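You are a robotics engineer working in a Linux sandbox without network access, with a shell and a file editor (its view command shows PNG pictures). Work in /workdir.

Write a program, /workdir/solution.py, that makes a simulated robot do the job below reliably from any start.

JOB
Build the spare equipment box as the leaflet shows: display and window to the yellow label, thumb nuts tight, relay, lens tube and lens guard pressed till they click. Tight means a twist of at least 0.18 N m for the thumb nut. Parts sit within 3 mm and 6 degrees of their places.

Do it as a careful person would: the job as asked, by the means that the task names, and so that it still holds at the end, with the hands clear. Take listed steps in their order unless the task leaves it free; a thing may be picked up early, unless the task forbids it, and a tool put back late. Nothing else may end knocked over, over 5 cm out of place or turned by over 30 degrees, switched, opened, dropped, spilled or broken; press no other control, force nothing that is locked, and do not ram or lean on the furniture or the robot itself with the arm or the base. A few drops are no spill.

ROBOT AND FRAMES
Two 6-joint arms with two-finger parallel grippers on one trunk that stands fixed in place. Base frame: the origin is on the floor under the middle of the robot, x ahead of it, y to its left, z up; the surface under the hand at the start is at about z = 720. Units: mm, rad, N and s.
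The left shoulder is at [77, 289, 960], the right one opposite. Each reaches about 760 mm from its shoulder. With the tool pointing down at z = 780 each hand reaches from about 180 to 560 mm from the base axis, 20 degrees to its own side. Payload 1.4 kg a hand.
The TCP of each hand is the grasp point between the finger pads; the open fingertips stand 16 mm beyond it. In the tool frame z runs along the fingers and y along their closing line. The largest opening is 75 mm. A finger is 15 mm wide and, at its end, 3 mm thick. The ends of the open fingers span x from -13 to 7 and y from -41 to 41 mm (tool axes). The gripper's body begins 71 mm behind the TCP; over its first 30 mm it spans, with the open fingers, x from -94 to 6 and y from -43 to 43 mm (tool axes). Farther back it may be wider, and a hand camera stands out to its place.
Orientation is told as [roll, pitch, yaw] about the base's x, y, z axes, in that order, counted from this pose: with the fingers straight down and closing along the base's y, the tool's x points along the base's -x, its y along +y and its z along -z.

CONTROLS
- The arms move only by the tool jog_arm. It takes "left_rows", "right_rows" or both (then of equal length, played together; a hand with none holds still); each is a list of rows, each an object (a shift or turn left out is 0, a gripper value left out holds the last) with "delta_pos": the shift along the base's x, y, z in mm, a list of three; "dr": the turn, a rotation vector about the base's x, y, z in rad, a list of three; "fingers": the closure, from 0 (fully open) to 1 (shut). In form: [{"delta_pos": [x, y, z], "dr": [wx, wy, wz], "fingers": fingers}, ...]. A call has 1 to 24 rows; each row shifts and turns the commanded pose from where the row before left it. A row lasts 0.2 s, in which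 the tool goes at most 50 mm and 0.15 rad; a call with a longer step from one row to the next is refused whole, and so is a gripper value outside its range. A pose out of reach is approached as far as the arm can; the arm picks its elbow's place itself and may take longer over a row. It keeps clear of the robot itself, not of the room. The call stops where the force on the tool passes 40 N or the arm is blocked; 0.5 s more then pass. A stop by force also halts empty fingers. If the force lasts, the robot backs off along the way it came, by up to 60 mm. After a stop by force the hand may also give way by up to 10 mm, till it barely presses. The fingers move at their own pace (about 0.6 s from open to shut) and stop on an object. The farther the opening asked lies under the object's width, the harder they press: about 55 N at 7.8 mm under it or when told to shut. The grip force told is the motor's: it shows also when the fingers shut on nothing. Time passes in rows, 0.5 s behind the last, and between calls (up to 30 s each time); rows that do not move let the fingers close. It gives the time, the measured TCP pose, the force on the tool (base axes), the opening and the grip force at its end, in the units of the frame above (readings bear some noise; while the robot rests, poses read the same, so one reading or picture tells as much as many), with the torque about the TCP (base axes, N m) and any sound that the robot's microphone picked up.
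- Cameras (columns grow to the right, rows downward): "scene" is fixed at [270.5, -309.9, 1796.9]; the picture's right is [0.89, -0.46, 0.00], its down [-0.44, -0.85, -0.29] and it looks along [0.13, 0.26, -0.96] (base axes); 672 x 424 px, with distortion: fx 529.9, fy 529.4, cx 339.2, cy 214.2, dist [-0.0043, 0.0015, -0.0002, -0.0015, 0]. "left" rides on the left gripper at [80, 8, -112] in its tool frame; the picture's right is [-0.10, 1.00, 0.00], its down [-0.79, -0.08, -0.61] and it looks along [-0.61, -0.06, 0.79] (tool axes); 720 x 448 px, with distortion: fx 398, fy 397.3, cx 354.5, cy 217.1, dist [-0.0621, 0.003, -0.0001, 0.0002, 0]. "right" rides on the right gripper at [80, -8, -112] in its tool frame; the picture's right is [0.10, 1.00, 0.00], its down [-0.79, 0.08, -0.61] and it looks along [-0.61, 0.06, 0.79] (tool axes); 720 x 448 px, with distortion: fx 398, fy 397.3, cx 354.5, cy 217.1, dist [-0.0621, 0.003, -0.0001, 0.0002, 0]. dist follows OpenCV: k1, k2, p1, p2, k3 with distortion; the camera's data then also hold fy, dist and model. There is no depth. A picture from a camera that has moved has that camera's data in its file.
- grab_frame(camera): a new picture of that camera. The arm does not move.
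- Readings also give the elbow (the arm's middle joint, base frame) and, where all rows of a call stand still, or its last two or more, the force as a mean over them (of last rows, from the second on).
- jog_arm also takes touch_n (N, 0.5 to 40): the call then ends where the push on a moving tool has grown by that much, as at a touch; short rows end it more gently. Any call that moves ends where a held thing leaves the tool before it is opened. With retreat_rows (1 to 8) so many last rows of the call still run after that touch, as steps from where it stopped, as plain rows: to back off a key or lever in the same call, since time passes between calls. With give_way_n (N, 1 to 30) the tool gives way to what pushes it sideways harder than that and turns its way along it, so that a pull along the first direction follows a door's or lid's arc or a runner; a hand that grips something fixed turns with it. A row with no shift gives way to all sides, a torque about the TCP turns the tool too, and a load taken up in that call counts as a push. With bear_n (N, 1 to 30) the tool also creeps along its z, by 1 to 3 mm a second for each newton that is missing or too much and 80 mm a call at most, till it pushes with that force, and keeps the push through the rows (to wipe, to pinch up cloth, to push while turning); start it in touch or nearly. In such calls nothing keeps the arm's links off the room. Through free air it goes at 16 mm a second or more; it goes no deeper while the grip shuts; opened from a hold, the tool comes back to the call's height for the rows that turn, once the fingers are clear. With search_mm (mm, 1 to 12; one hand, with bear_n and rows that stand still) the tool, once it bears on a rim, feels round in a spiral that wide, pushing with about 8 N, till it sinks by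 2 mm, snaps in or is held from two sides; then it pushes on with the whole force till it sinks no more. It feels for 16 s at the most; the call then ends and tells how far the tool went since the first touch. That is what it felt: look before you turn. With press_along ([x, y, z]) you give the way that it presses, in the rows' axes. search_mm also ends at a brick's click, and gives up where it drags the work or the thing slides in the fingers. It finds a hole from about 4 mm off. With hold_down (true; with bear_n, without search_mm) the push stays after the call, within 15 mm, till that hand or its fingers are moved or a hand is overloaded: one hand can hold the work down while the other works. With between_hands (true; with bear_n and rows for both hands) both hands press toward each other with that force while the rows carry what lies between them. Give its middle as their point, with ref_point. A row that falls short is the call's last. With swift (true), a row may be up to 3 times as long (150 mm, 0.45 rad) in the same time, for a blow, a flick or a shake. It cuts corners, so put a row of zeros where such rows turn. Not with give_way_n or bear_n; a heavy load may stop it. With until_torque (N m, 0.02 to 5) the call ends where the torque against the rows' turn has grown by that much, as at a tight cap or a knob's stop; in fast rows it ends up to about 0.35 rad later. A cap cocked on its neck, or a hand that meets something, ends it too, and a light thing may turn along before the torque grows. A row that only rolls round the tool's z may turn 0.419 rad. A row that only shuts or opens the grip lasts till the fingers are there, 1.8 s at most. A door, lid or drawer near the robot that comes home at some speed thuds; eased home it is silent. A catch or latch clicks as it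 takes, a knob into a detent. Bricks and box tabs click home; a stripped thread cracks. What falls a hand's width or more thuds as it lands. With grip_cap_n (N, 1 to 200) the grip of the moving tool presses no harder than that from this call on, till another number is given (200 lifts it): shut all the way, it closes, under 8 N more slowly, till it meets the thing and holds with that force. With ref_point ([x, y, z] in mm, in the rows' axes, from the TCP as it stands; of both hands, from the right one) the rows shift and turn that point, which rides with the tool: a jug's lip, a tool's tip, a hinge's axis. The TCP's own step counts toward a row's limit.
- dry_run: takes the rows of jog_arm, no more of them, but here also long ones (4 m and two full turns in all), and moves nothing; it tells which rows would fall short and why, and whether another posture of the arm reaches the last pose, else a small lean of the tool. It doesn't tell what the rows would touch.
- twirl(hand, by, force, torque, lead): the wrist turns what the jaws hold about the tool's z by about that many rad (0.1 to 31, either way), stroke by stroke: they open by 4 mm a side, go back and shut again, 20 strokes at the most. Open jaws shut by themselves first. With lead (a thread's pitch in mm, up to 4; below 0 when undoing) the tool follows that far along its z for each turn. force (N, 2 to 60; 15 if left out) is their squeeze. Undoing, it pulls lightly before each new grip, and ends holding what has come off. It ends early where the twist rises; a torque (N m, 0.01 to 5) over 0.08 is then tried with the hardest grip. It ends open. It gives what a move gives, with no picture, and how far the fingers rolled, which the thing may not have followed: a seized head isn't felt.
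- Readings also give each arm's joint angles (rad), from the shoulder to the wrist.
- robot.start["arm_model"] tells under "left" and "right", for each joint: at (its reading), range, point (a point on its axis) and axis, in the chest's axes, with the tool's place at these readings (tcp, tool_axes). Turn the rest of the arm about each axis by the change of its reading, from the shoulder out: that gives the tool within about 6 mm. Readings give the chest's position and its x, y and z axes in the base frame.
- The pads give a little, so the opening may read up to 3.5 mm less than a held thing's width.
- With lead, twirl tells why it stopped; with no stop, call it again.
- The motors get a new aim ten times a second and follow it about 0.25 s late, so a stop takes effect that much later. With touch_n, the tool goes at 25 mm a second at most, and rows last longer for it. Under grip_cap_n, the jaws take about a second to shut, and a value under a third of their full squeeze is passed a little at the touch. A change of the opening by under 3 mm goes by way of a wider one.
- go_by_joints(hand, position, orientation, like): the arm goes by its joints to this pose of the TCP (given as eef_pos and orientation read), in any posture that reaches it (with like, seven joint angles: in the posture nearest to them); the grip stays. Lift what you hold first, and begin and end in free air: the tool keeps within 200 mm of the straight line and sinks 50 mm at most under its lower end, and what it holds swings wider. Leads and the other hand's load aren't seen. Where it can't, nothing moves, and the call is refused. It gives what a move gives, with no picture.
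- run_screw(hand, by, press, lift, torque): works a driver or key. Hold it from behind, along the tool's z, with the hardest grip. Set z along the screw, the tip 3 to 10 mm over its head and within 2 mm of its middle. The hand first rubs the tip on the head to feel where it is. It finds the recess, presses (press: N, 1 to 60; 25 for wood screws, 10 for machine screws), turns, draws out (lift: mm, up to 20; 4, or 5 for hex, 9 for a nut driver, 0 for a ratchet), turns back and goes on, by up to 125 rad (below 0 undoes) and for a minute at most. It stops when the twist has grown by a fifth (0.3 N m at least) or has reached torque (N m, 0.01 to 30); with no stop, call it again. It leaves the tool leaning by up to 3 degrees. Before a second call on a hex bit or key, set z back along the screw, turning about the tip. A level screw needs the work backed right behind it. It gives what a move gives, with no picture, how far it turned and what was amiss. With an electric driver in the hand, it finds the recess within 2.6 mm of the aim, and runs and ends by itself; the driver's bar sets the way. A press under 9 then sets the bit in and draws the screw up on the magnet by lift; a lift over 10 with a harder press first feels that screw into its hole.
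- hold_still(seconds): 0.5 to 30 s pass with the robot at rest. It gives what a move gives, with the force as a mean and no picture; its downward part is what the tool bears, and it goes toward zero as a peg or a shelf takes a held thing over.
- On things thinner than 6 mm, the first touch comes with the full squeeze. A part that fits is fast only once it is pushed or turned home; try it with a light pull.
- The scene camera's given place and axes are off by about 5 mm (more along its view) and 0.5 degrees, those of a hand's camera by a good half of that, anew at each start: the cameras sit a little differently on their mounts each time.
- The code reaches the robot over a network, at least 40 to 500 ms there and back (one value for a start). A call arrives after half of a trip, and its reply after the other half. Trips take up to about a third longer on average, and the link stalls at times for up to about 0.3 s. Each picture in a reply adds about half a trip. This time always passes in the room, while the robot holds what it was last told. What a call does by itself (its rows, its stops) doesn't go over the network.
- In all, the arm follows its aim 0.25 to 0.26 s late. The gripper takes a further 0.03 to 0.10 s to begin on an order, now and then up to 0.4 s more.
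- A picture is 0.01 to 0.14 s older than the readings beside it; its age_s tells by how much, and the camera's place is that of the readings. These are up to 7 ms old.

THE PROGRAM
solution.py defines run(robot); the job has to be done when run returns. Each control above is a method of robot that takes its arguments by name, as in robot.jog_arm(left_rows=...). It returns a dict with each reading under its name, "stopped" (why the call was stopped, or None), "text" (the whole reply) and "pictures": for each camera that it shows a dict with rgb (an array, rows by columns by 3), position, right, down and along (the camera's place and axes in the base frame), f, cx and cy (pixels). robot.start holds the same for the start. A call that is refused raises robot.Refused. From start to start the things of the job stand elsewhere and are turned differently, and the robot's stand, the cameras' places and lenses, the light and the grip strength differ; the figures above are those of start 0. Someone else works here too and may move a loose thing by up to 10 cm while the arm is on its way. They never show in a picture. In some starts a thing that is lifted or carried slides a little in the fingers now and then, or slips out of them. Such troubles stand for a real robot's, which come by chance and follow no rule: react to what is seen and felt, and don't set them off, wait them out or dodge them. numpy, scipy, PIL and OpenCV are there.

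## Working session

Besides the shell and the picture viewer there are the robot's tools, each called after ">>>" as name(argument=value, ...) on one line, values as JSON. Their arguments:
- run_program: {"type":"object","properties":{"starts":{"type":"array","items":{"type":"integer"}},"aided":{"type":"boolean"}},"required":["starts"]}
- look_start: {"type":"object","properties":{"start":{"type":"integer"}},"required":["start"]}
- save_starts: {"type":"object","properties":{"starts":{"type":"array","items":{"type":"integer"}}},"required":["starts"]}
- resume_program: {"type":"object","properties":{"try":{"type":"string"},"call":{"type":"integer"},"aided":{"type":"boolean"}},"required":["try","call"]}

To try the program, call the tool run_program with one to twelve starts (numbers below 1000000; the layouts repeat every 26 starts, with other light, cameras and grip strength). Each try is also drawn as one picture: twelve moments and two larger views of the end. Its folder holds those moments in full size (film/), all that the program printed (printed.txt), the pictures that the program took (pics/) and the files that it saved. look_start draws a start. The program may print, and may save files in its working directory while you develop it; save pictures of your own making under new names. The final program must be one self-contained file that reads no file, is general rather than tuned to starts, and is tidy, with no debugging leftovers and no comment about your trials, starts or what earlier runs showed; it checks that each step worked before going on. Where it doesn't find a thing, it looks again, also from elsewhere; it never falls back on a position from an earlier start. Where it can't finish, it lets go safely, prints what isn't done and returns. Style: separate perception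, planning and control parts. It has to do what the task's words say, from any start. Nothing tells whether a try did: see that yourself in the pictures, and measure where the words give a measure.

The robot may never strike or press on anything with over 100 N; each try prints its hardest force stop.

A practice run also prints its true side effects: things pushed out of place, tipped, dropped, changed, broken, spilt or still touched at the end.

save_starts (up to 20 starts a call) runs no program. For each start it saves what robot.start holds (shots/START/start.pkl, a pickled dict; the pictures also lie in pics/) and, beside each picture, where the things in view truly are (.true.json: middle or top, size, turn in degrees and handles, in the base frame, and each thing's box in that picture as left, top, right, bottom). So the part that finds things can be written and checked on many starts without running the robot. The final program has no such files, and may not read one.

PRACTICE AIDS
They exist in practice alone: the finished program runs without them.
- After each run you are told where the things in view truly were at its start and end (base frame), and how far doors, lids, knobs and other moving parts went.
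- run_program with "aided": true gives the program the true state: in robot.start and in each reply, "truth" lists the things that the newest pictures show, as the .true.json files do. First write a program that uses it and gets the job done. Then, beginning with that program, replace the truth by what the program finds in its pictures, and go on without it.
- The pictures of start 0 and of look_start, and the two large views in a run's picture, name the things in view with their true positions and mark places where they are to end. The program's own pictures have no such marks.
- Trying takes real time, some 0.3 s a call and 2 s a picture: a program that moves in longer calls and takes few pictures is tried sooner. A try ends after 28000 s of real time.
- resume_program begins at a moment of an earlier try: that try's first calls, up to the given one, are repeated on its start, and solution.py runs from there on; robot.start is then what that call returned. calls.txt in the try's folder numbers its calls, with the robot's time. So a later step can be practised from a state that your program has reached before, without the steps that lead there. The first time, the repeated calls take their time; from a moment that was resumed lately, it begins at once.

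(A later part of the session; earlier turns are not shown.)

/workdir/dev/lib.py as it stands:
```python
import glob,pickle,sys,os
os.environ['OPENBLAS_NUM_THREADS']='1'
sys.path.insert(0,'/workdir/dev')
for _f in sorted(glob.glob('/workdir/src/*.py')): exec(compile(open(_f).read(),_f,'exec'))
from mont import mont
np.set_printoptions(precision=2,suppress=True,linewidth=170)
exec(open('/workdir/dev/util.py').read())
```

>>> run_program(starts=[108,109,137,112,113,114,120,121,122,124,125], aided=true)

```text
start 108: the program ran to its end; ended at 2258 s after 1055 calls; force stops 0; side effects: none; picture: runs/034_start108/film.png
truly, at the start (base frame, mm): stud bracket middle [531.0, -150.0, 771.0], turned -92.0 degrees; damper middle [646.0, -10.0, 727.0], turned 17.0 degrees; spacer sleeve middle [650.0, -164.0, 743.0], turned -145.0 degrees; damper middle [440.0, 48.0, 727.0], turned 148.0 degrees; spacer sleeve middle [663.0, 33.0, 743.0], turned 29.0 degrees; damper middle [361.0, 76.0, 727.0], turned 128.0 degrees; spacer sleeve middle [338.0, 218.0, 743.0], turned -11.0 degrees; damper middle [421.0, 92.0, 727.0], turned 132.0 degrees; spacer sleeve middle [448.0, -184.0, 743.0], turned 86.0 degrees; carrier plate middle [636.0, 142.0, 727.0], turned 104.0 degrees; spare gauge middle [508.0, -350.0, 741.0], turned -33.0 degrees; backup cell middle [278.0, 165.0, 737.0], turned 38.0 degrees; drier cartridge middle [246.0, 2.0, 737.0], turned -34.0 degrees; hood middle [670.0, -481.0, 755.0], turned 133.0 degrees; thumb nut middle [403.0, -204.0, 727.0], turned -178.0 degrees; thumb nut middle [395.0, -349.0, 727.0], turned -69.0 degrees
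truly, at the end (base frame, mm): stud bracket middle [301.0, -77.0, 771.0], turned -82.0 degrees; spacer sleeve middle [270.0, -141.0, 783.0], turned -135.0 degrees; damper middle [349.0, -129.0, 747.0], turned 31.0 degrees; spacer sleeve middle [254.0, -25.0, 783.0], turned -8.0 degrees; damper middle [332.0, -14.0, 747.0], turned 115.0 degrees; spacer sleeve middle [332.0, -15.0, 783.0], turned -88.0 degrees; spacer sleeve middle [348.0, -130.0, 783.0], turned -36.0 degrees; carrier plate middle [301.0, -77.0, 762.0], turned -82.0 degrees; spare gauge middle [276.0, -81.0, 781.0], turned -82.0 degrees; backup cell middle [330.0, -76.0, 777.0], turned 46.0 degrees; drier cartridge middle [335.0, -106.0, 777.0], turned 2.0 degrees; hood middle [300.0, -78.0, 794.0], turned -82.0 degrees; thumb nut middle [332.0, -14.0, 816.0], turned -136.0 degrees; thumb nut middle [348.0, -129.0, 816.0], turned -78.0 degrees; thumb nut middle [253.0, -26.0, 816.0], turned -108.0 degrees; thumb nut middle [269.0, -141.0, 816.0], turned -7.0 degrees
The box is built. Relay, lens tube and lens guard clicked; the nuts were tightened to 0.47, 0.55, 0.42, 0.41 N m.
calls 1055 pics 324 cpu 218 troubles []

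start 109: the program ran to its end; ended at 2114 s after 1097 calls; force stops 0; side effects: none; picture: runs/034_start109/film.png
truly, at the start (base frame, mm): stud bracket middle [512.0, -97.0, 771.0], turned -93.0 degrees; damper middle [432.0, 177.0, 727.0], turned -92.0 degrees; spacer sleeve middle [664.0, -55.0, 743.0], turned 110.0 degrees; damper middle [309.0, -95.0, 727.0], turned 40.0 degrees; spacer sleeve middle [420.0, 26.0, 743.0], turned -177.0 degrees; damper middle [283.0, 93.0, 727.0], turned 80.0 degrees; spacer sleeve middle [365.0, -47.0, 743.0], turned -48.0 degrees; damper middle [330.0, -162.0, 727.0], turned -155.0 degrees; spacer sleeve middle [396.0, -90.0, 743.0], turned 132.0 degrees; carrier plate middle [629.0, 122.0, 727.0], turned -52.0 degrees; spare gauge middle [602.0, -457.0, 741.0], turned -147.0 degrees; backup cell middle [642.0, -101.0, 737.0], turned -114.0 degrees; drier cartridge middle [311.0, 41.0, 737.0], turned 149.0 degrees; hood middle [614.0, -302.0, 755.0], turned -102.0 degrees; thumb nut middle [458.0, -531.0, 727.0], turned -87.0 degrees; thumb nut middle [356.0, -245.0, 727.0], turned -137.0 degrees
truly, at the end (base frame, mm): stud bracket middle [356.0, -25.0, 771.0], turned -49.0 degrees; damper middle [288.0, -8.0, 747.0], turned -142.0 degrees; spacer sleeve middle [348.0, 44.0, 783.0], turned 134.0 degrees; damper middle [348.0, 44.0, 747.0], turned 70.0 degrees; spacer sleeve middle [288.0, -7.0, 783.0], turned 107.0 degrees; carrier plate middle [357.0, -25.0, 762.0], turned -49.0 degrees; hood middle [356.0, -24.0, 794.0], turned -49.0 degrees; thumb nut middle [424.0, -42.0, 816.0], turned -157.0 degrees; thumb nut middle [348.0, 45.0, 816.0], turned 105.0 degrees
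The box is built. Relay, lens tube and lens guard clicked; the nuts were tightened to 0.43, 0.51, 0.48, 0.47 N m.
calls 1097 pics 339 cpu 229 troubles []

start 137: the program ran to its end; ended at 2118 s after 1145 calls; force stops 0; side effects: none; picture: runs/034_start137/film.png
truly, at the start (base frame, mm): stud bracket middle [632.0, -81.0, 771.0], turned -89.0 degrees; damper middle [572.0, 233.0, 727.0], turned 85.0 degrees; spacer sleeve middle [383.0, -29.0, 743.0], turned 67.0 degrees; damper middle [509.0, 109.0, 727.0], turned -170.0 degrees; spacer sleeve middle [519.0, 290.0, 743.0], turned -80.0 degrees; damper middle [383.0, 137.0, 727.0], turned -121.0 degrees; spacer sleeve middle [482.0, -64.0, 743.0], turned 105.0 degrees; damper middle [658.0, 71.0, 727.0], turned 103.0 degrees; spacer sleeve middle [397.0, 63.0, 743.0], turned 105.0 degrees; carrier plate middle [718.0, 197.0, 727.0], turned 171.0 degrees; spare gauge middle [575.0, -299.0, 741.0], turned -143.0 degrees; backup cell middle [530.0, -143.0, 737.0], turned -157.0 degrees; drier cartridge middle [720.0, -114.0, 737.0], turned -73.0 degrees; hood middle [724.0, -440.0, 755.0], turned -51.0 degrees; thumb nut middle [443.0, -188.0, 727.0], turned 31.0 degrees; thumb nut middle [484.0, -239.0, 727.0], turned 118.0 degrees
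truly, at the end (base frame, mm): stud bracket middle [348.0, -46.0, 771.0], turned -65.0 degrees; hood middle [347.0, -46.0, 794.0], turned -65.0 degrees; thumb nut middle [409.0, -81.0, 816.0], turned 1.0 degrees; thumb nut middle [359.0, 24.0, 816.0], turned 116.0 degrees; thumb nut middle [337.0, -115.0, 816.0], turned -149.0 degrees; thumb nut middle [287.0, -10.0, 816.0], turned -170.0 degrees; lens tube middle [325.0, -57.0, 808.0], turned 24.0 degrees; lens guard middle [325.0, -57.0, 819.0], turned -22.0 degrees; brown narrow brick middle [-70.0, -610.0, 748.0], turned -179.0 degrees; drive roller middle [561.0, 369.0, 740.0], turned 180.0 degrees; brown narrow brick middle [-75.0, -740.0, 748.0], turned 179.0 degrees
The box is built. Relay, lens tube and lens guard clicked; the nuts were tightened to 0.41, 0.45, 0.40, 0.39 N m.
calls 1145 pics 348 cpu 254 troubles ['689:the nut slipped from the fingers']

start 112: the program ran to its end; ended at 863 s after 449 calls; force stops 0; side effects: none; picture: runs/034_start112/film.png
truly, at the start (base frame, mm): stud bracket middle [530.0, -42.0, 771.0], turned -90.0 degrees; damper middle [619.0, 88.0, 727.0], turned 91.0 degrees; spacer sleeve middle [395.0, 16.0, 743.0], turned 44.0 degrees; damper middle [392.0, -69.0, 727.0], turned -102.0 degrees; spacer sleeve middle [400.0, 270.0, 743.0], turned -139.0 degrees; damper middle [626.0, -51.0, 727.0], turned 18.0 degrees; spacer sleeve middle [468.0, 144.0, 743.0], turned 178.0 degrees; damper middle [455.0, -182.0, 727.0], turned 33.0 degrees; spacer sleeve middle [449.0, 46.0, 743.0], turned -103.0 degrees; carrier plate middle [603.0, 202.0, 727.0], turned -22.0 degrees; spare gauge middle [272.0, -303.0, 741.0], turned -82.0 degrees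; backup cell middle [496.0, -167.0, 737.0], turned -57.0 degrees; drier cartridge middle [390.0, 228.0, 737.0], turned -18.0 degrees; hood middle [664.0, -298.0, 755.0], turned 7.0 degrees; thumb nut middle [674.0, -159.0, 727.0], turned 109.0 degrees; thumb nut middle [301.0, -380.0, 727.0], turned 97.0 degrees
truly, at the end (base frame, mm): stud bracket middle [530.0, -42.0, 771.0], turned -90.0 degrees; damper middle [619.0, 88.0, 727.0], turned 91.0 degrees; spacer sleeve middle [395.0, 16.0, 743.0], turned 44.0 degrees; damper middle [392.0, -69.0, 727.0], turned -102.0 degrees; spacer sleeve middle [400.0, 270.0, 743.0], turned -139.0 degrees; damper middle [626.0, -51.0, 727.0], turned 18.0 degrees; spacer sleeve middle [468.0, 144.0, 743.0], turned 178.0 degrees; damper middle [455.0, -182.0, 727.0], turned 33.0 degrees; spacer sleeve middle [449.0, 46.0, 743.0], turned -103.0 degrees; carrier plate middle [603.0, 202.0, 727.0], turned -22.0 degrees; spare gauge middle [272.0, -303.0, 741.0], turned -82.0 degrees; backup cell middle [496.0, -167.0, 737.0], turned -57.0 degrees; drier cartridge middle [390.0, 228.0, 737.0], turned -18.0 degrees; hood middle [664.0, -298.0, 755.0], turned 7.0 degrees; thumb nut middle [674.0, -159.0, 727.0], turned 109.0 degrees; thumb nut middle [301.0, -380.0, 727.0], turned 97.0 degrees
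Stopped: the right hand did not get to its place: out of reach. Not fitted: damper, damper, damper, damper, plate, gauge, relay, cell, drier, tube, sleeve, sleeve, sleeve, sleeve, hood, nut, nut, nut, nut, guard.
calls 449 pics 210 cpu 243 troubles ['64:the right hand did not get to its place: out of reach', '128:the right hand did not get to its place: out of reach', '192:the right hand did not get to its place: out of reach', '256:the right hand did not get to its place: out of reach', '320:the right hand did not get to its place: out of reach', '384:the right hand did not get to its place: out of reach', '448:the right hand did not get to its place: out of reach']

start 113: the program ran to its end; ended at 1097 s after 630 calls; force stops 0; side effects: none; picture: runs/034_start113/film.png
truly, at the start (base frame, mm): stud bracket middle [562.0, -135.0, 771.0], turned -88.0 degrees; damper middle [471.0, -77.0, 727.0], turned 51.0 degrees; spacer sleeve middle [789.0, 160.0, 743.0], turned 22.0 degrees; damper middle [523.0, 58.0, 727.0], turned 17.0 degrees; spacer sleeve middle [322.0, 46.0, 743.0], turned -54.0 degrees; damper middle [411.0, -68.0, 727.0], turned 21.0 degrees; spacer sleeve middle [447.0, 121.0, 743.0], turned -13.0 degrees; damper middle [478.0, -15.0, 727.0], turned -98.0 degrees; spacer sleeve middle [502.0, 96.0, 743.0], turned -60.0 degrees; carrier plate middle [678.0, 71.0, 727.0], turned -58.0 degrees; spare gauge middle [604.0, -312.0, 741.0], turned 105.0 degrees; backup cell middle [689.0, -54.0, 737.0], turned 45.0 degrees; drier cartridge middle [368.0, 116.0, 737.0], turned -121.0 degrees; hood middle [377.0, -197.0, 755.0], turned 103.0 degrees; thumb nut middle [666.0, -159.0, 727.0], turned -120.0 degrees;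 thumb nut middle [421.0, -502.0, 727.0], turned 58.0 degrees
truly, at the end (base frame, mm): stud bracket middle [315.0, -64.0, 771.0], turned -82.0 degrees; spacer sleeve middle [789.0, 160.0, 743.0], turned 22.0 degrees; spacer sleeve middle [268.0, -13.0, 783.0], turned -67.0 degrees; damper middle [267.0, -13.0, 747.0], turned 11.0 degrees; spacer sleeve middle [348.0, -2.0, 783.0], turned -77.0 degrees; damper middle [347.0, -1.0, 747.0], turned -166.0 degrees; spacer sleeve middle [362.0, -117.0, 783.0], turned -118.0 degrees; carrier plate middle [316.0, -65.0, 762.0], turned -83.0 degrees; spare gauge middle [290.0, -69.0, 781.0], turned -83.0 degrees; backup cell middle [345.0, -65.0, 777.0], turned 63.0 degrees; drier cartridge middle [349.0, -94.0, 777.0], turned 177.0 degrees; hood middle [351.0, -381.0, 755.0], turned 74.0 degrees; thumb nut middle [666.0, -159.0, 727.0], turned -120.0 degrees; thumb nut middle [421.0, -502.0, 727.0], turned 58.0 degrees; thumb nut middle [479.0, -532.0, 727.0], turned 139.0 degrees; thumb nut middle [455.0, -349.0, 727.0], turned 16.0 degrees
Stopped: the sleeve is out of reach. Not fitted: sleeve, hood, nut, nut, nut, nut, guard.
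calls 630 pics 239 cpu 207 troubles ['278:the damper is not where it was', '628:the sleeve is out of reach']

start 114: the program ran to its end; ended at 612 s after 340 calls; force stops 0; side effects: eb plate is still touched; picture: runs/034_start114/film.png
truly, at the start (base frame, mm): stud bracket middle [528.0, -1.0, 771.0], turned -88.0 degrees; damper middle [361.0, 55.0, 727.0], turned 146.0 degrees; spacer sleeve middle [425.0, 31.0, 743.0], turned -162.0 degrees; damper middle [631.0, -49.0, 727.0], turned 12.0 degrees; spacer sleeve middle [439.0, 203.0, 743.0], turned 78.0 degrees; damper middle [633.0, 32.0, 727.0], turned 11.0 degrees; spacer sleeve middle [711.0, 291.0, 743.0], turned -155.0 degrees; damper middle [379.0, 218.0, 727.0], turned 91.0 degrees; spacer sleeve middle [508.0, 367.0, 743.0], turned 54.0 degrees; carrier plate middle [614.0, 224.0, 727.0], turned -96.0 degrees; spare gauge middle [329.0, -80.0, 741.0], turned 79.0 degrees; backup cell middle [426.0, -17.0, 737.0], turned 128.0 degrees; drier cartridge middle [300.0, -305.0, 737.0], turned -119.0 degrees; hood middle [561.0, -230.0, 755.0], turned 10.0 degrees; thumb nut middle [685.0, 63.0, 727.0], turned -99.0 degrees; thumb nut middle [440.0, -119.0, 727.0], turned 20.0 degrees
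truly, at the end (base frame, mm): stud bracket middle [342.0, -41.0, 771.0], turned -22.0 degrees; damper middle [274.0, -56.0, 747.0], turned -8.0 degrees; spacer sleeve middle [439.0, 203.0, 743.0], turned 78.0 degrees; damper middle [381.0, -100.0, 747.0], turned 97.0 degrees; spacer sleeve middle [711.0, 291.0, 743.0], turned -155.0 degrees; carrier plate middle [350.0, -40.0, 814.0], turned -27.0 degrees; spare gauge middle [315.0, -392.0, 741.0], turned -20.0 degrees; backup cell middle [436.0, -259.0, 737.0], turned 36.0 degrees; drier cartridge middle [300.0, -305.0, 737.0], turned -119.0 degrees; hood middle [561.0, -230.0, 755.0], turned 10.0 degrees; thumb nut middle [685.0, 63.0, 727.0], turned -99.0 degrees; thumb nut middle [388.0, -308.0, 727.0], turned 22.0 degrees; thumb nut middle [305.0, -250.0, 727.0], turned 58.0 degrees; thumb nut middle [415.0, -383.0, 727.0], turned 159.0 degrees; lens tube middle [265.0, 324.0, 732.0], turned 86.0 degrees; relay middle [408.0, 124.0, 735.0], turned -111.0 degrees
CRASH ^^^^^^^^^^^^^^^^^^^^^^^^^^^^^^^^^^^^^^^^^^^^^^^^^^^^^^^^
  File "solution.py", line 2306, in stroke
    aside = forward(self.side, inverse(self.side, top) + LEAD_IN)
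                               ~~~~~~~~~~~~~~~~~~~~~~~~^~~~~~~~~
TypeError: unsupported operand type(s) for +: 'NoneType' and 'float'

calls 340 pics 127 cpu 119 troubles ["340:unsupported operand type(s) for +: 'NoneType' and 'float'"]

start 120: the program ran to its end; ended at 1949 s after 1046 calls; force stops 0; side effects: none; picture: runs/034_start120/film.png
truly, at the start (base frame, mm): stud bracket middle [560.0, -32.0, 771.0], turned -148.0 degrees; damper middle [430.0, 268.0, 727.0], turned -43.0 degrees; spacer sleeve middle [316.0, 251.0, 743.0], turned -92.0 degrees; damper middle [296.0, 19.0, 727.0], turned -126.0 degrees; spacer sleeve middle [402.0, -43.0, 743.0], turned -172.0 degrees; damper middle [581.0, 361.0, 727.0], turned -73.0 degrees; spacer sleeve middle [541.0, 351.0, 743.0], turned -29.0 degrees; damper middle [437.0, 151.0, 727.0], turned 98.0 degrees; spacer sleeve middle [455.0, 98.0, 743.0], turned 1.0 degrees; carrier plate middle [617.0, 209.0, 727.0], turned 154.0 degrees; spare gauge middle [493.0, -383.0, 741.0], turned 169.0 degrees; backup cell middle [352.0, 37.0, 737.0], turned 101.0 degrees; drier cartridge middle [369.0, -51.0, 737.0], turned 179.0 degrees; hood middle [557.0, -260.0, 755.0], turned 178.0 degrees; thumb nut middle [401.0, -151.0, 727.0], turned -174.0 degrees; thumb nut middle [346.0, -376.0, 727.0], turned 69.0 degrees
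truly, at the end (base frame, mm): stud bracket middle [341.0, -20.0, 771.0], turned 125.0 degrees; spacer sleeve middle [274.0, 4.0, 783.0], turned 167.0 degrees; damper middle [340.0, 50.0, 747.0], turned -30.0 degrees; spacer sleeve middle [340.0, 49.0, 783.0], turned -17.0 degrees; damper middle [274.0, 4.0, 747.0], turned 35.0 degrees; carrier plate middle [341.0, -21.0, 762.0], turned 125.0 degrees; spare gauge middle [362.0, -7.0, 781.0], turned 125.0 degrees; drier cartridge middle [298.0, -11.0, 777.0], turned -125.0 degrees; hood middle [341.0, -22.0, 794.0], turned 125.0 degrees; thumb nut middle [341.0, -91.0, 816.0], turned 153.0 degrees; thumb nut middle [407.0, -45.0, 816.0], turned 75.0 degrees; thumb nut middle [340.0, 50.0, 816.0], turned 5.0 degrees; thumb nut middle [275.0, 4.0, 816.0], turned -59.0 degrees; lens tube middle [362.0, -7.0, 808.0], turned -122.0 degrees; lens guard middle [362.0, -7.0, 819.0], turned 125.0 degrees; drive roller middle [461.0, 469.0, 740.0], turned 180.0 degrees
The box is built. Relay, lens tube and lens guard clicked; the nuts were tightened to 0.37, 0.44, 0.37, 0.37 N m.
calls 1046 pics 326 cpu 246 troubles ['329:the plate slipped from the fingers', '366:the gauge slipped from the fingers']

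start 121: the program ran to its end; ended at 2063 s after 1139 calls; force stops 0; side effects: none; picture: runs/034_start121/film.png
truly, at the start (base frame, mm): stud bracket middle [632.0, -134.0, 771.0], turned -75.0 degrees; damper middle [694.0, 188.0, 727.0], turned 96.0 degrees; spacer sleeve middle [394.0, -125.0, 743.0], turned -60.0 degrees; damper middle [439.0, -25.0, 727.0], turned 57.0 degrees; spacer sleeve middle [344.0, 245.0, 743.0], turned -12.0 degrees; damper middle [519.0, -157.0, 727.0], turned 90.0 degrees; spacer sleeve middle [348.0, 50.0, 743.0], turned -139.0 degrees; damper middle [363.0, -219.0, 727.0], turned -19.0 degrees; spacer sleeve middle [522.0, -54.0, 743.0], turned 158.0 degrees; carrier plate middle [656.0, 77.0, 727.0], turned -94.0 degrees; spare gauge middle [408.0, -359.0, 741.0], turned -96.0 degrees; backup cell middle [357.0, -270.0, 737.0], turned 162.0 degrees; drier cartridge middle [536.0, 6.0, 737.0], turned -170.0 degrees; hood middle [575.0, -457.0, 755.0], turned -157.0 degrees; thumb nut middle [495.0, -229.0, 727.0], turned 148.0 degrees; thumb nut middle [336.0, -462.0, 727.0], turned -178.0 degrees
truly, at the end (base frame, mm): stud bracket middle [425.0, -209.0, 771.0], turned -21.0 degrees; damper middle [465.0, -268.0, 747.0], turned 17.0 degrees; damper middle [384.0, -152.0, 747.0], turned 91.0 degrees; damper middle [494.0, -192.0, 747.0], turned -50.0 degrees; spacer sleeve middle [357.0, -226.0, 783.0], turned -141.0 degrees; carrier plate middle [425.0, -209.0, 762.0], turned -21.0 degrees; drier cartridge middle [466.0, -194.0, 777.0], turned 172.0 degrees; hood middle [424.0, -210.0, 794.0], turned -21.0 degrees; thumb nut middle [385.0, -151.0, 816.0], turned 119.0 degrees; thumb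 nut middle [465.0, -268.0, 816.0], turned 172.0 degrees; thumb nut middle [493.0, -193.0, 816.0], turned -84.0 degrees; thumb nut middle [357.0, -226.0, 816.0], turned -54.0 degrees; lens tube middle [416.0, -234.0, 808.0], turned 100.0 degrees; lens guard middle [416.0, -234.0, 819.0], turned 132.0 degrees; brick sensor middle [428.0, 480.0, 741.0], turned -90.0 degrees; drive roller middle [461.0, 319.0, 740.0], turned 180.0 degrees
The box is built. Relay, lens tube and lens guard clicked; the nuts were tightened to 0.41, 0.44, 0.42, 0.46 N m.
calls 1139 pics 372 cpu 263 troubles ['255:the damper is not where it was']

start 122: the program ran to its end; ended at 2417 s after 1144 calls; force stops 0; side effects: none; picture: runs/034_start122/film.png
truly, at the start (base frame, mm): stud bracket middle [537.0, 5.0, 771.0], turned -84.0 degrees; damper middle [445.0, 194.0, 727.0], turned 96.0 degrees; spacer sleeve middle [373.0, 322.0, 743.0], turned 149.0 degrees; damper middle [292.0, 352.0, 727.0], turned -105.0 degrees; spacer sleeve middle [629.0, 335.0, 743.0], turned 41.0 degrees; damper middle [331.0, 271.0, 727.0], turned 136.0 degrees; spacer sleeve middle [701.0, 222.0, 743.0], turned 44.0 degrees; damper middle [407.0, -46.0, 727.0], turned 140.0 degrees; spacer sleeve middle [328.0, 14.0, 743.0], turned -133.0 degrees; carrier plate middle [592.0, 203.0, 727.0], turned 82.0 degrees; spare gauge middle [471.0, -193.0, 741.0], turned 87.0 degrees; backup cell middle [413.0, 268.0, 737.0], turned 104.0 degrees; drier cartridge middle [701.0, -24.0, 737.0], turned 67.0 degrees; hood middle [556.0, -341.0, 755.0], turned 87.0 degrees; thumb nut middle [326.0, -250.0, 727.0], turned 13.0 degrees; thumb nut middle [335.0, -63.0, 727.0], turned -130.0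 degrees
truly, at the end (base frame, mm): stud bracket middle [349.0, 26.0, 771.0], turned -157.0 degrees; damper middle [387.0, 85.0, 747.0], turned 109.0 degrees; carrier plate middle [349.0, 26.0, 762.0], turned -157.0 degrees; spare gauge middle [339.0, 50.0, 781.0], turned -157.0 degrees; hood middle [348.0, 27.0, 794.0], turned -157.0 degrees; thumb nut middle [311.0, -33.0, 816.0], turned 5.0 degrees; thumb nut middle [387.0, 86.0, 816.0], turned 123.0 degrees; thumb nut middle [280.0, 41.0, 816.0], turned 41.0 degrees; thumb nut middle [418.0, 12.0, 816.0], turned -98.0 degrees; lens tube middle [339.0, 50.0, 808.0], turned 91.0 degrees; lens guard middle [339.0, 50.0, 819.0], turned -114.0 degrees; drive roller middle [461.0, 469.0, 740.0], turned 180.0 degrees; steel roller middle [528.0, 475.0, 740.0], turned 180.0 degrees
The box is built. Relay, lens tube and lens guard clicked; the nuts were tightened to 0.39, 0.49, 0.41, 0.48 N m.
calls 1144 pics 351 cpu 239 troubles ['290:the nut is not where it was']

start 124: the program ran to its end; ended at 860 s after 446 calls; force stops 0; side effects: none; picture: runs/034_start124/film.png
truly, at the start (base frame, mm): stud bracket middle [509.0, -194.0, 771.0], turned 173.0 degrees; damper middle [228.0, -136.0, 727.0], turned -101.0 degrees; spacer sleeve middle [414.0, 42.0, 743.0], turned -30.0 degrees; damper middle [385.0, -49.0, 727.0], turned 80.0 degrees; spacer sleeve middle [353.0, -173.0, 743.0], turned 28.0 degrees; damper middle [583.0, -82.0, 727.0], turned -56.0 degrees; spacer sleeve middle [374.0, 40.0, 743.0], turned 171.0 degrees; damper middle [252.0, -185.0, 727.0], turned 75.0 degrees; spacer sleeve middle [648.0, 116.0, 743.0], turned -114.0 degrees; carrier plate middle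 [563.0, 116.0, 727.0], turned -94.0 degrees; spare gauge middle [280.0, -263.0, 741.0], turned 100.0 degrees; backup cell middle [436.0, -374.0, 737.0], turned 162.0 degrees; drier cartridge middle [383.0, -565.0, 737.0], turned -129.0 degrees; hood middle [583.0, -363.0, 755.0], turned -105.0 degrees; thumb nut middle [540.0, -24.0, 727.0], turned -131.0 degrees; thumb nut middle [476.0, -441.0, 727.0], turned 16.0 degrees
truly, at the end (base frame, mm): stud bracket middle [509.0, -194.0, 771.0], turned 173.0 degrees; damper middle [228.0, -136.0, 727.0], turned -101.0 degrees; spacer sleeve middle [414.0, 42.0, 743.0], turned -30.0 degrees; damper middle [385.0, -49.0, 727.0], turned 80.0 degrees; spacer sleeve middle [353.0, -173.0, 743.0], turned 28.0 degrees; damper middle [583.0, -82.0, 727.0], turned -56.0 degrees; spacer sleeve middle [374.0, 40.0, 743.0], turned 171.0 degrees; damper middle [252.0, -185.0, 727.0], turned 75.0 degrees; spacer sleeve middle [648.0, 116.0, 743.0], turned -114.0 degrees; carrier plate middle [563.0, 116.0, 727.0], turned -94.0 degrees; spare gauge middle [280.0, -263.0, 741.0], turned 100.0 degrees; backup cell middle [436.0, -374.0, 737.0], turned 162.0 degrees; drier cartridge middle [383.0, -565.0, 737.0], turned -129.0 degrees; hood middle [583.0, -363.0, 755.0], turned -105.0 degrees; thumb nut middle [540.0, -24.0, 727.0], turned -131.0 degrees; thumb nut middle [476.0, -441.0, 727.0], turned 16.0 degrees
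Stopped: the right hand did not get to its place: out of reach. Not fitted: damper, damper, damper, damper, plate, gauge, relay, cell, drier, tube, sleeve, sleeve, sleeve, sleeve, hood, nut, nut, nut, nut, guard.
calls 446 pics 208 cpu 241 troubles ['65:the right hand did not get to its place: out of reach', '129:the right hand did not get to its place: out of reach', '193:the right hand did not get to its place: out of reach', '255:the right hand did not get to its place: out of reach', '319:the right hand did not get to its place: out of reach', '383:the right hand did not get to its place: out of reach', '445:the right hand did not get to its place: out of reach']

start 125: the program ran to its end; ended at 2370 s after 1034 calls; force stops 0; side effects: none; picture: runs/034_start125/film.png
truly, at the start (base frame, mm): stud bracket middle [600.0, -132.0, 771.0], turned -180.0 degrees; damper middle [638.0, 154.0, 727.0], turned 59.0 degrees; spacer sleeve middle [418.0, -89.0, 743.0], turned -81.0 degrees; damper middle [309.0, -103.0, 727.0], turned 34.0 degrees; spacer sleeve middle [354.0, -26.0, 743.0], turned 89.0 degrees; damper middle [594.0, 210.0, 727.0], turned 98.0 degrees; spacer sleeve middle [438.0, 116.0, 743.0], turned 141.0 degrees; damper middle [347.0, -236.0, 727.0], turned 85.0 degrees; spacer sleeve middle [445.0, -27.0, 743.0], turned 137.0 degrees; carrier plate middle [605.0, 32.0, 727.0], turned -101.0 degrees; spare gauge middle [472.0, -591.0, 741.0], turned -28.0 degrees; backup cell middle [600.0, -273.0, 737.0], turned -121.0 degrees; drier cartridge middle [487.0, -297.0, 737.0], turned 121.0 degrees; hood middle [652.0, -500.0, 755.0], turned -86.0 degrees; thumb nut middle [320.0, -391.0, 727.0], turned -57.0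 degrees; thumb nut middle [518.0, -465.0, 727.0], turned -160.0 degrees
truly, at the end (base frame, mm): stud bracket middle [317.0, -38.0, 771.0], turned 112.0 degrees; damper middle [258.0, 0.0, 747.0], turned 52.0 degrees; spacer sleeve middle [258.0, 1.0, 783.0], turned 96.0 degrees; damper middle [332.0, 31.0, 747.0], turned 68.0 degrees; spacer sleeve middle [332.0, 31.0, 783.0], turned 118.0 degrees; carrier plate middle [317.0, -37.0, 762.0], turned 112.0 degrees; hood middle [318.0, -39.0, 794.0], turned 112.0 degrees; thumb nut middle [376.0, -76.0, 816.0], turned -51.0 degrees; thumb nut middle [332.0, 31.0, 816.0], turned 161.0 degrees; thumb nut middle [258.0, 1.0, 816.0], turned 27.0 degrees; thumb nut middle [302.0, -106.0, 816.0], turned -138.0 degrees; lens tube middle [341.0, -28.0, 808.0], turned -58.0 degrees; lens guard middle [341.0, -28.0, 819.0], turned 76.0 degrees; drive roller middle [461.0, 319.0, 740.0], turned 180.0 degrees; steel roller middle [528.0, 325.0, 740.0], turned 180.0 degrees
The box is built. Relay, lens tube and lens guard clicked; the nuts were tightened to 0.40, 0.46, 0.37, 0.46 N m.
calls 1034 pics 318 cpu 210 troubles []
```

```bash
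cd /workdir; for r in 112 124; do echo == $r; awk -F'[][ ]' '$2>=56 && $2<=68' runs/034_start$r/log.txt | cut -c1-420; done; python dev/verify.py 034
```

```text
== 112
[56 85s]    look  | low:  tool [ 476.4 -236.7  910.1]
[56 85s]  park left
[57 89s]    ~ jog_a r 16 [-37.6 -26.2  40.1]  at [439.3, -262.3, 951.0] F [2.1, 0.2, 3.1] M [-0.02, 0.04, 0.04] op 0.0  
[58 89s]    look  | low:  tool [ 438.2 -262.9  949.6]
[58 89s]  park left
[59 92s]    ~ jog_a r 11 [ 110.5 -217.8  -48.1]  at [550.2, -477.7, 902.9] F [-1.0, 0.2, 0.2] M [-0.03, 0.02, -0.01] op 0.0  
[60 92s]    look  | low:  tool [ 548.8 -476.3  899.7]
[60 92s]  park left
[61 94s]    ~ jog_a r 8 [-146.9   11.8   48.8]  at [404.0, -468.0, 953.0] F [5.6, -2.5, 1.1] M [-0.01, 0.03, 0.01] op 0.0  
[62 94s]    look  | low:  tool [ 403.  -466.5  950.9]
[62 94s]  face bracket#0 [pic pic pic pic pic pic]
[62 94s]  face damper#1 [pic pic pic pic pic pic]
[62 94s]  face damper#2 [pic pic pic pic pic pic]
[62 94s]  face damper#3 [pic pic pic pic pic pic]
[62 94s]  face damper#4 [pic pic pic pic pic pic]
[62 94s]  face plate#5 [pic pic pic pic pic pic]
[62 94s]  face gauge#6 [pic pic pic pic pic pic]
[62 94s]   park left
[63 128s]     ~ jog_a r 13 [-193.2  170.3  -60.2]  at [211.3, -296.0, 921.8] F [2.9, -1.9, 5.6] M [0.09, 0.89, 0.07] op 0.0  right hand out of reach, approached as far as the arm can: row 13 (row 13: the arm would meet the robot's body; short by 30.0 mm and 0.0 rad)
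[64 129s]     ~ jog_a r 1 [10.  0.  0.]  at [220.9, -296.0, 921.1] F [-2.0, -0.7, -1.7] M [0.03, 0.06, 0.02] op 0.0  
[64 129s]   TROUBLE the right hand did not get to its place: out of reach
[64 129s] survey
[64 129s]  park right
[65 132s]     ~ jog_a r 11 [  -6.9 -194.1   59.8]  at [214.2, -491.2, 981.7] F [-1.9, 1.8, -1.5] M [-0.01, 0.01, -0.02] op 0.0  
[66 133s]    ~ jog_a l 6 [  9.8  12.1 -10. ]  at [224.3, 508.4, 972.9] F [-0.8, -2.2, -1.4] M [0.03, 0.0, 0.01] op 0.0  
[67 133s]    look sleeve#13:0.73/51[-3.2 -0.3] drier#9:0.62/17[-3.1 -0.1] plate#5:0.81/169[-3.2  0.5] | low:  tool [228.2 495.2 971.3]
[67 133s]  park right
[68 136s]    ~ jog_a l 6 [ 35.8 -85.7   8.9]  at [261.1, 421.4, 982.6] F [2.0, 1.5, 1.3] M [0.0, 0.0, -0.01] op 0.0  
== 124
[56 87s]    ~ jog_a r 17 [-102.6   11.2    7.9]  at [477.9, -237.0, 911.9] F [0.1, -0.9, 0.2] M [0.03, -0.01, -0.02] op 0.0  
[57 87s]    look  | low:  tool [ 477.  -237.9  910.5]
[57 87s]  park left
[58 91s]    ~ jog_a r 16 [-37.8 -25.   39.6]  at [439.7, -260.8, 949.0] F [1.7, -0.1, -0.1] M [0.01, 0.03, 0.04] op 0.0  
[59 91s]    look  | low:  tool [ 438.4 -261.   947.7]
[59 91s]  park left
[60 94s]    ~ jog_a r 11 [ 110.3 -218.7  -46.9]  at [548.7, -480.0, 904.3] F [-5.5, 2.0, -0.9] M [-0.03, -0.03, 0.0] op 0.0  
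[61 94s]    look  | low:  tool [ 547.9 -478.9  901.6]
[61 94s]  park left
[62 96s]    ~ jog_a r 7 [-146.    13.2   48. ]  at [403.7, -466.3, 950.8] F [0.2, 0.1, -1.4] M [0.03, -0.06, 0.02] op 0.0  
[63 96s]    look  | low:  tool [ 402.8 -464.8  949.3]
[63 96s]  face bracket#0 [pic pic pic pic pic pic]
[63 96s]  face damper#1 [pic pic pic pic pic pic]
[63 96s]  face damper#2 [pic pic pic pic pic pic]
[63 96s]  face damper#3 [pic pic pic pic pic pic]
[63 96s]  face damper#4 [pic pic pic pic pic pic]
[63 96s]  face plate#5 [pic pic pic pic pic pic]
[63 96s]  face gauge#6 [pic pic pic pic pic pic]
[63 96s]   park left
[64 130s]     ~ jog_a r 14 [-186.3  204.1  -57.7]  at [217.4, -263.6, 923.4] F [0.2, 0.0, 1.5] M [-0.03, 0.02, -0.02] op 0.0  right hand out of reach, approached as far as the arm can: row 14 (row 14: the arm would meet the robot's body; short by 27.0 mm and 0.0 rad)
[65 131s]     ~ jog_a r 1 [10.  0.  0.]  at [227.0, -264.1, 922.5] F [-1.4, 0.5, -1.0] M [-0.03, 0.03, -0.02] op 0.0  
[65 131s]   TROUBLE the right hand did not get to its place: out of reach
[65 131s] survey
[65 131s]  park right
[66 134s]     ~ jog_a r 13 [ -10.5 -236.9   59. ]  at [216.1, -499.4, 980.8] F [0.0, 2.2, -1.0] M [0.03, -0.03, 0.0] op 0.0  
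[67 136s]    ~ jog_a l 6 [  7.6   4.8 -10.5]  at [222.3, 501.8, 972.0] F [0.5, 1.3, 0.3] M [-0.01, -0.02, 0.0] op 0.0  
[68 136s]    look  | low:  tool [228.8 496.6 970.4]
[68 136s]  park right
034_start108 15 bad {} sounds ['snap', 'snap', 'snap'] twists [0.51, 0.43, 0.38, 0.46, 0.55, 0.52, 0.42, 0.43]
034_start109 16 bad {} sounds ['snap', 'snap', 'snap'] twists [0.42, 0.41, 0.42, 0.4, 0.54, 0.51, 0.49, 0.52]
034_start112 0 bad {} sounds [] twists []
034_start113 11 bad {} sounds ['snap', 'snap'] twists []
034_start114 5 bad {('plate', (0.0, 0.0, 35.0)): (array([ 7. ,  3.9, 14. ]), 28, -5, 340)} sounds [] twists []
034_start120 15 bad {} sounds ['thud ', 'snap', 'snap', 'snap'] twists [0.4, 0.41, 0.39, 0.42, 0.42, 0.58, 0.45, 0.48]
034_start121 16 bad {} sounds ['snap', 'snap', 'snap'] twists [0.42, 0.46, 0.44, 0.41, 0.46, 0.57, 0.53, 0.46]
034_start122 15 bad {} sounds ['snap', 'snap', 'snap'] twists [0.6, 0.4, 0.4, 0.44, 0.47, 0.41, 0.57, 0.53]
034_start124 0 bad {} sounds [] twists []
034_start125 16 bad {} sounds ['snap', 'snap', 'snap'] twists [0.4, 0.46, 0.45, 0.44, 0.53, 0.45, 0.49, 0.49]
034_start137 15 bad {} sounds ['snap', 'snap', 'snap'] twists [0.48, 0.44, 0.5, 0.43, 0.49, 0.51, 0.54, 0.45]
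```

```bash
cd /workdir; awk -F'[][ ]' '$2>=300' runs/034_start114/log.txt | cut -c1-330
```

```text
[300 536s]     look damper#4:0.83/36[-2.1  0. ] bracket#0:0.70/171[-1.6 -0.3] damper#3:0.91/54[-1.7 -0.2] cell#8:0.68/8[-0.9 -0.2] | low:  tool [381.  -99.2 835.4]
[300 536s]     held P([380.4 -99.8 816.1] y85) true [382.0, -100.0] [816.0, 831.0] yaw 97.0 tilt 1 [([343.0, -40.0], -22.0)]
[300 536s]   sink right Seat(damper (58.0, -40.0, 20.0))
[301 541s]      ~ jog_a r 13 [  0.    1.1 -68.2] {'touch_n': np.int64(15)} at [383.6, -97.0, 769.1] F [-0.3, 1.2, 1.1] M [0.03, 0.06, 0.0] op 17.5  
[302 542s]      ~ jog_a r 5 [ 0.   0.2 -9.9]  at [383.3, -97.2, 760.7] F [-1.9, -1.8, 7.3] M [0.02, -0.06, 0.0] op 17.5  
[303 542s]      look bracket#0:0.64/69[-1.5 -0.2] damper#1:0.77/38[-1.6 -0.4] damper#3:0.90/41[-1.7 -0.2] hood#15:0.12/23[-1.2 -0.1] | low:  tool [381.  -99.  759.2]
[303 542s]      held P([380.3 -99.5 740. ] y85) true [382.0, -100.0] [740.0, 755.0] yaw 97.0 tilt 1 [([343.0, -40.0], -22.0)]
[303 542s]    -> True
[303 542s]  push_home right Seat(damper (58.0, -40.0, 20.0))
[304 545s]     ~ jog_a r 2 [0. 0. 0.]  at [383.4, -97.4, 761.7] F [-0.7, -0.4, 1.6] M [-0.01, 0.02, -0.02] op 29.7  
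[305 547s]    ~ jog_a r 9 [ 0.1 -1.2 96.2]  at [383.6, -99.7, 852.6] F [3.1, 2.4, -0.9] M [0.02, -0.05, -0.01] op 29.7  
[306 547s]    look damper#2:0.73/59[-1.8  0.4] damper#4:0.91/20[-2.2  0.2] bracket#0:0.70/179[-1.7 -0.3] damper#3:0.87/52[-1.8 -0.2] | low:  tool [ 380.8 -100.4  849.9]
[306 547s] CHECKPOINT damper real 1120s cpu 109s pics 115
[307 550s]   ~ jog_a r 2 [ 0.  -0.2 13.1]  at [383.1, -99.2, 866.1] F [0.9, 0.3, -2.1] M [0.04, -0.01, 0.05] op 29.7  
[307 550s] fit Seat(plate (0.0, 0.0, 35.0))
[307 550s]  bring Seat(plate (0.0, 0.0, 35.0))
[307 550s]   pick plate#5 G(left w46.7 t0 h84 o67 c3.0 at[585. 228. 742.] )
[307 550s]    park right
[308 558s]       ~ jog_a r 21 [-171.  -393.7  116.4]  at [213.2, -491.4, 981.2] F [2.4, -1.5, 1.1] M [0.0, 0.05, 0.01] op 29.7  
[309 564s]      ~ jog_a l 21 [ 362.7 -274.7 -198.1]  at [575.5, 226.4, 785.8] F [4.7, 0.4, 0.6] M [-0.01, 0.02, -0.04] op 66.7  
[310 564s]      look plate#5:0.78/430[-2.8  0.9] sleeve#13:0.60/24[-2.4  0.2] sleeve#14:0.79/37[-2.9  1. ] | low:  tool [575.7 232.5 785. ]
[311 566s]      ~ jog_a l 6 [  9.8  -4.  -29.9]  at [585.4, 219.5, 755.5] F [-5.6, 0.9, -0.1] M [-0.02, 0.01, 0.0] op 66.7  
[312 566s]      look plate#5:0.73/436[-2.8  0.9] sleeve#13:0.88/2[-2.4  0.2] | low:  tool [585.8 225.9 754.6]
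[313 568s]      ~ jog_a l 4 [  0.3   1.6 -12. ]  at [584.7, 221.9, 743.4] F [-1.6, 0.4, 0.7] M [0.03, 0.01, -0.01] op 66.7  
[314 568s]      look plate#5:0.74/436[-2.8  0.9] sleeve#14:0.65/5[-2.9  1. ] | low:  tool [584.7 225.9 742.6]
[315 570s]      ~ jog_a l 2 [0. 0. 0.]  at [584.2, 221.7, 742.4] F [-4.4, -0.4, -0.4] M [-0.01, -0.04, -0.02] op 46.2  
[316 570s]      look plate#5:0.72/427[-1.9  0.6] sleeve#14:0.86/58[-2.9  1. ] | low:  tool [584.5 226.2 741.3]
[317 572s]      ~ jog_a l 4 [-0.7  0.2 18.9]  at [582.0, 222.6, 759.2] F [4.7, -0.5, -2.7] M [-0.02, 0.09, 0.0] op 46.2  
[317 572s]   put_down M(plate#5 G(left w46.7 t0 h84 o67 c3.0 at[585. 228. 742.] ) -> P([326. 484. 720.] y-100) h80)
[317 572s]    park right
[318 578s]      ~ jog_a l 24 [-285.1  268.5   91.5]  at [298.6, 492.2, 851.9] F [2.7, 2.4, -2.3] M [-0.01, 0.08, 0.03] op 46.2  
[319 579s]      ~ jog_a l 4 [ -0.3   0.9 -90.1]  at [297.4, 492.7, 761.7] F [-0.3, -0.5, 0.7] M [-0.02, 0.09, -0.02] op 46.2  
[320 579s]      look  | low:  tool [301.4 488.2 761.3]
[320 579s]      held P([326.8 485.9 740.1] y-101) true [329.0, 486.0] [738.0, 755.0] yaw -100.0 tilt 1 [([343.0, -40.0], -22.0)]
[321 581s]      ~ jog_a l 2 [ -0.7  -1.2 -16.9]  at [296.3, 492.2, 745.9] F [-0.4, -0.5, 0.0] M [-0.02, 0.09, -0.02] op 46.2  
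[322 582s]      ~ jog_a l 2 [ 0.3 -0.6 -5.1]  at [297.5, 491.4, 742.0] F [-1.6, 0.3, 2.5] M [0.05, -0.28, 0.02] op 46.2  
[323 584s]      ~ jog_a l 2 [0. 0. 0.]  at [297.6, 490.8, 741.2] F [0.7, -0.7, -0.1] M [0.01, 0.04, 0.04] op 56.5  
[324 585s]      ~ jog_a l 3 [ 0.5 -0.8 22.9]  at [297.9, 489.9, 762.8] F [0.0, 0.9, -2.7] M [0.06, 0.0, 0.03] op 56.5  
[325 585s]      look plate#5:0.72/439[-2.2 -1. ] | low:  tool [301.6 485.4 761.4]
[325 585s]   -> M(plate#5 G(left w23.4 t0 h-78 o43 c3.9 at[350. 446. 742.] ) -> P([341.3 -40.3 755. ] y-22) h-0)
[325 585s]  pick plate#5 G(left w23.4 t0 h-78 o43 c3.9 at[350. 446. 742.] )
[325 585s]   park right
[326 592s]     ~ jog_a l 24 [ 39.7 -31.8  24.6]  at [338.1, 457.8, 787.8] F [2.5, 1.8, -0.4] M [0.03, -0.02, 0.05] op 43.4  
[327 594s]     ~ jog_a l 6 [ 14.9 -10.4   1.5]  at [352.3, 448.2, 790.1] F [0.3, 0.6, -1.9] M [-0.02, 0.01, 0.01] op 43.4  
[328 594s]     look plate#5:0.72/354[-2.1 -1.1] tube#10:0.95/8 sleeve#12:0.69/69[-3.2 -0.4] | low:  tool [349.2 445.3 785.6]
[329 596s]     ~ jog_a l 3 [  0.8   0.5 -30.6]  at [353.8, 448.0, 760.7] F [-0.6, -0.5, 1.5] M [0.02, 0.0, 0.01] op 43.4  
[330 596s]     look plate#5:0.69/390[-1.9 -1. ] sleeve#12:0.66/73[-3.2 -0.4] | low:  tool [350.9 444.8 756.2]
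[331 598s]     ~ jog_a l 2 [ -0.7   0.9 -13. ]  at [353.3, 448.6, 747.6] F [0.0, 0.1, 1.7] M [0.0, 0.04, 0.0] op 43.4  
[332 598s]     look plate#5:0.69/411[-1.9 -1. ] sleeve#12:0.64/73[-3.1 -0.3] | low:  tool [350.9 444.8 742.9]
[333 599s]     ~ jog_a l 2 [0. 0. 0.]  at [352.3, 448.3, 747.1] F [-1.2, -0.1, -0.1] M [0.04, -0.09, 0.02] op 23.1  
[334 599s]     look plate#5:0.67/376[-3. -1.] tube#10:0.92/37 sleeve#12:0.63/73[-3.2 -0.3] | low:  tool [349.8 444.3 742.2]
[335 601s]     ~ jog_a l 2 [-0.8 -0.5 19.2]  at [352.2, 446.6, 764.0] F [1.2, 1.0, -4.3] M [0.01, -0.03, -0.03] op 23.0  
[335 601s]  park right
[336 606s]    ~ jog_a l 24 [  68.7 -392.   107.8]  at [424.1, 55.6, 870.4] F [0.1, 0.6, -2.6] M [-0.02, -0.07, -0.05] op 22.7  
[337 608s]    ~ jog_a l 7 [-35.8 -84.9  -3.3]  at [389.9, -27.8, 868.3] F [-3.0, 3.2, -3.5] M [0.04, -0.11, 0.0] op 23.3  
[338 608s]    look relay#7:0.86/66 guard#20:0.92/46 sleeve#13:0.93/39[-2.3  0.2] cell#8:0.84/49[-1.  -0.2] | low:  tool [391.5 -22.7 864.4]
[338 608s]    held P([350.5 -35.7 837.7] y-23 LEAN6) true [358.0, -34.0] [775.0, 879.0] yaw -29.0 tilt 32 [([342.0, -41.0], -22.0)]
[338 608s]  enter left Seat(plate (0.0, 0.0, 35.0))
[339 612s]     ~ jog_a l 9 [ -5.5  -3.3 -18.3]  at [383.2, -32.2, 852.1] F [-2.9, 3.0, -0.6] M [-0.1, -0.09, -0.04] op 23.3  
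[340 612s]     look relay#7:0.86/66 guard#20:0.92/58 sleeve#13:0.98/17[-2.3  0.2] cell#8:0.87/49[-1.  -0.2] | low:  tool [386.4 -27.3 848.9]
[340 612s]     held P([346.  -40.9 815.8] y-22 LEAN10) true [350.0, -40.0] [769.0, 860.0] yaw -27.0 tilt 28 [([342.0, -41.0], -22.0)]
[340 612s]   TROUBLE unsupported operand type(s) for +: 'NoneType' and 'float'
[340 612s] Traceback (most recent call last):
TypeError: unsupported operand type(s) for +: 'NoneType' and 'float'
```

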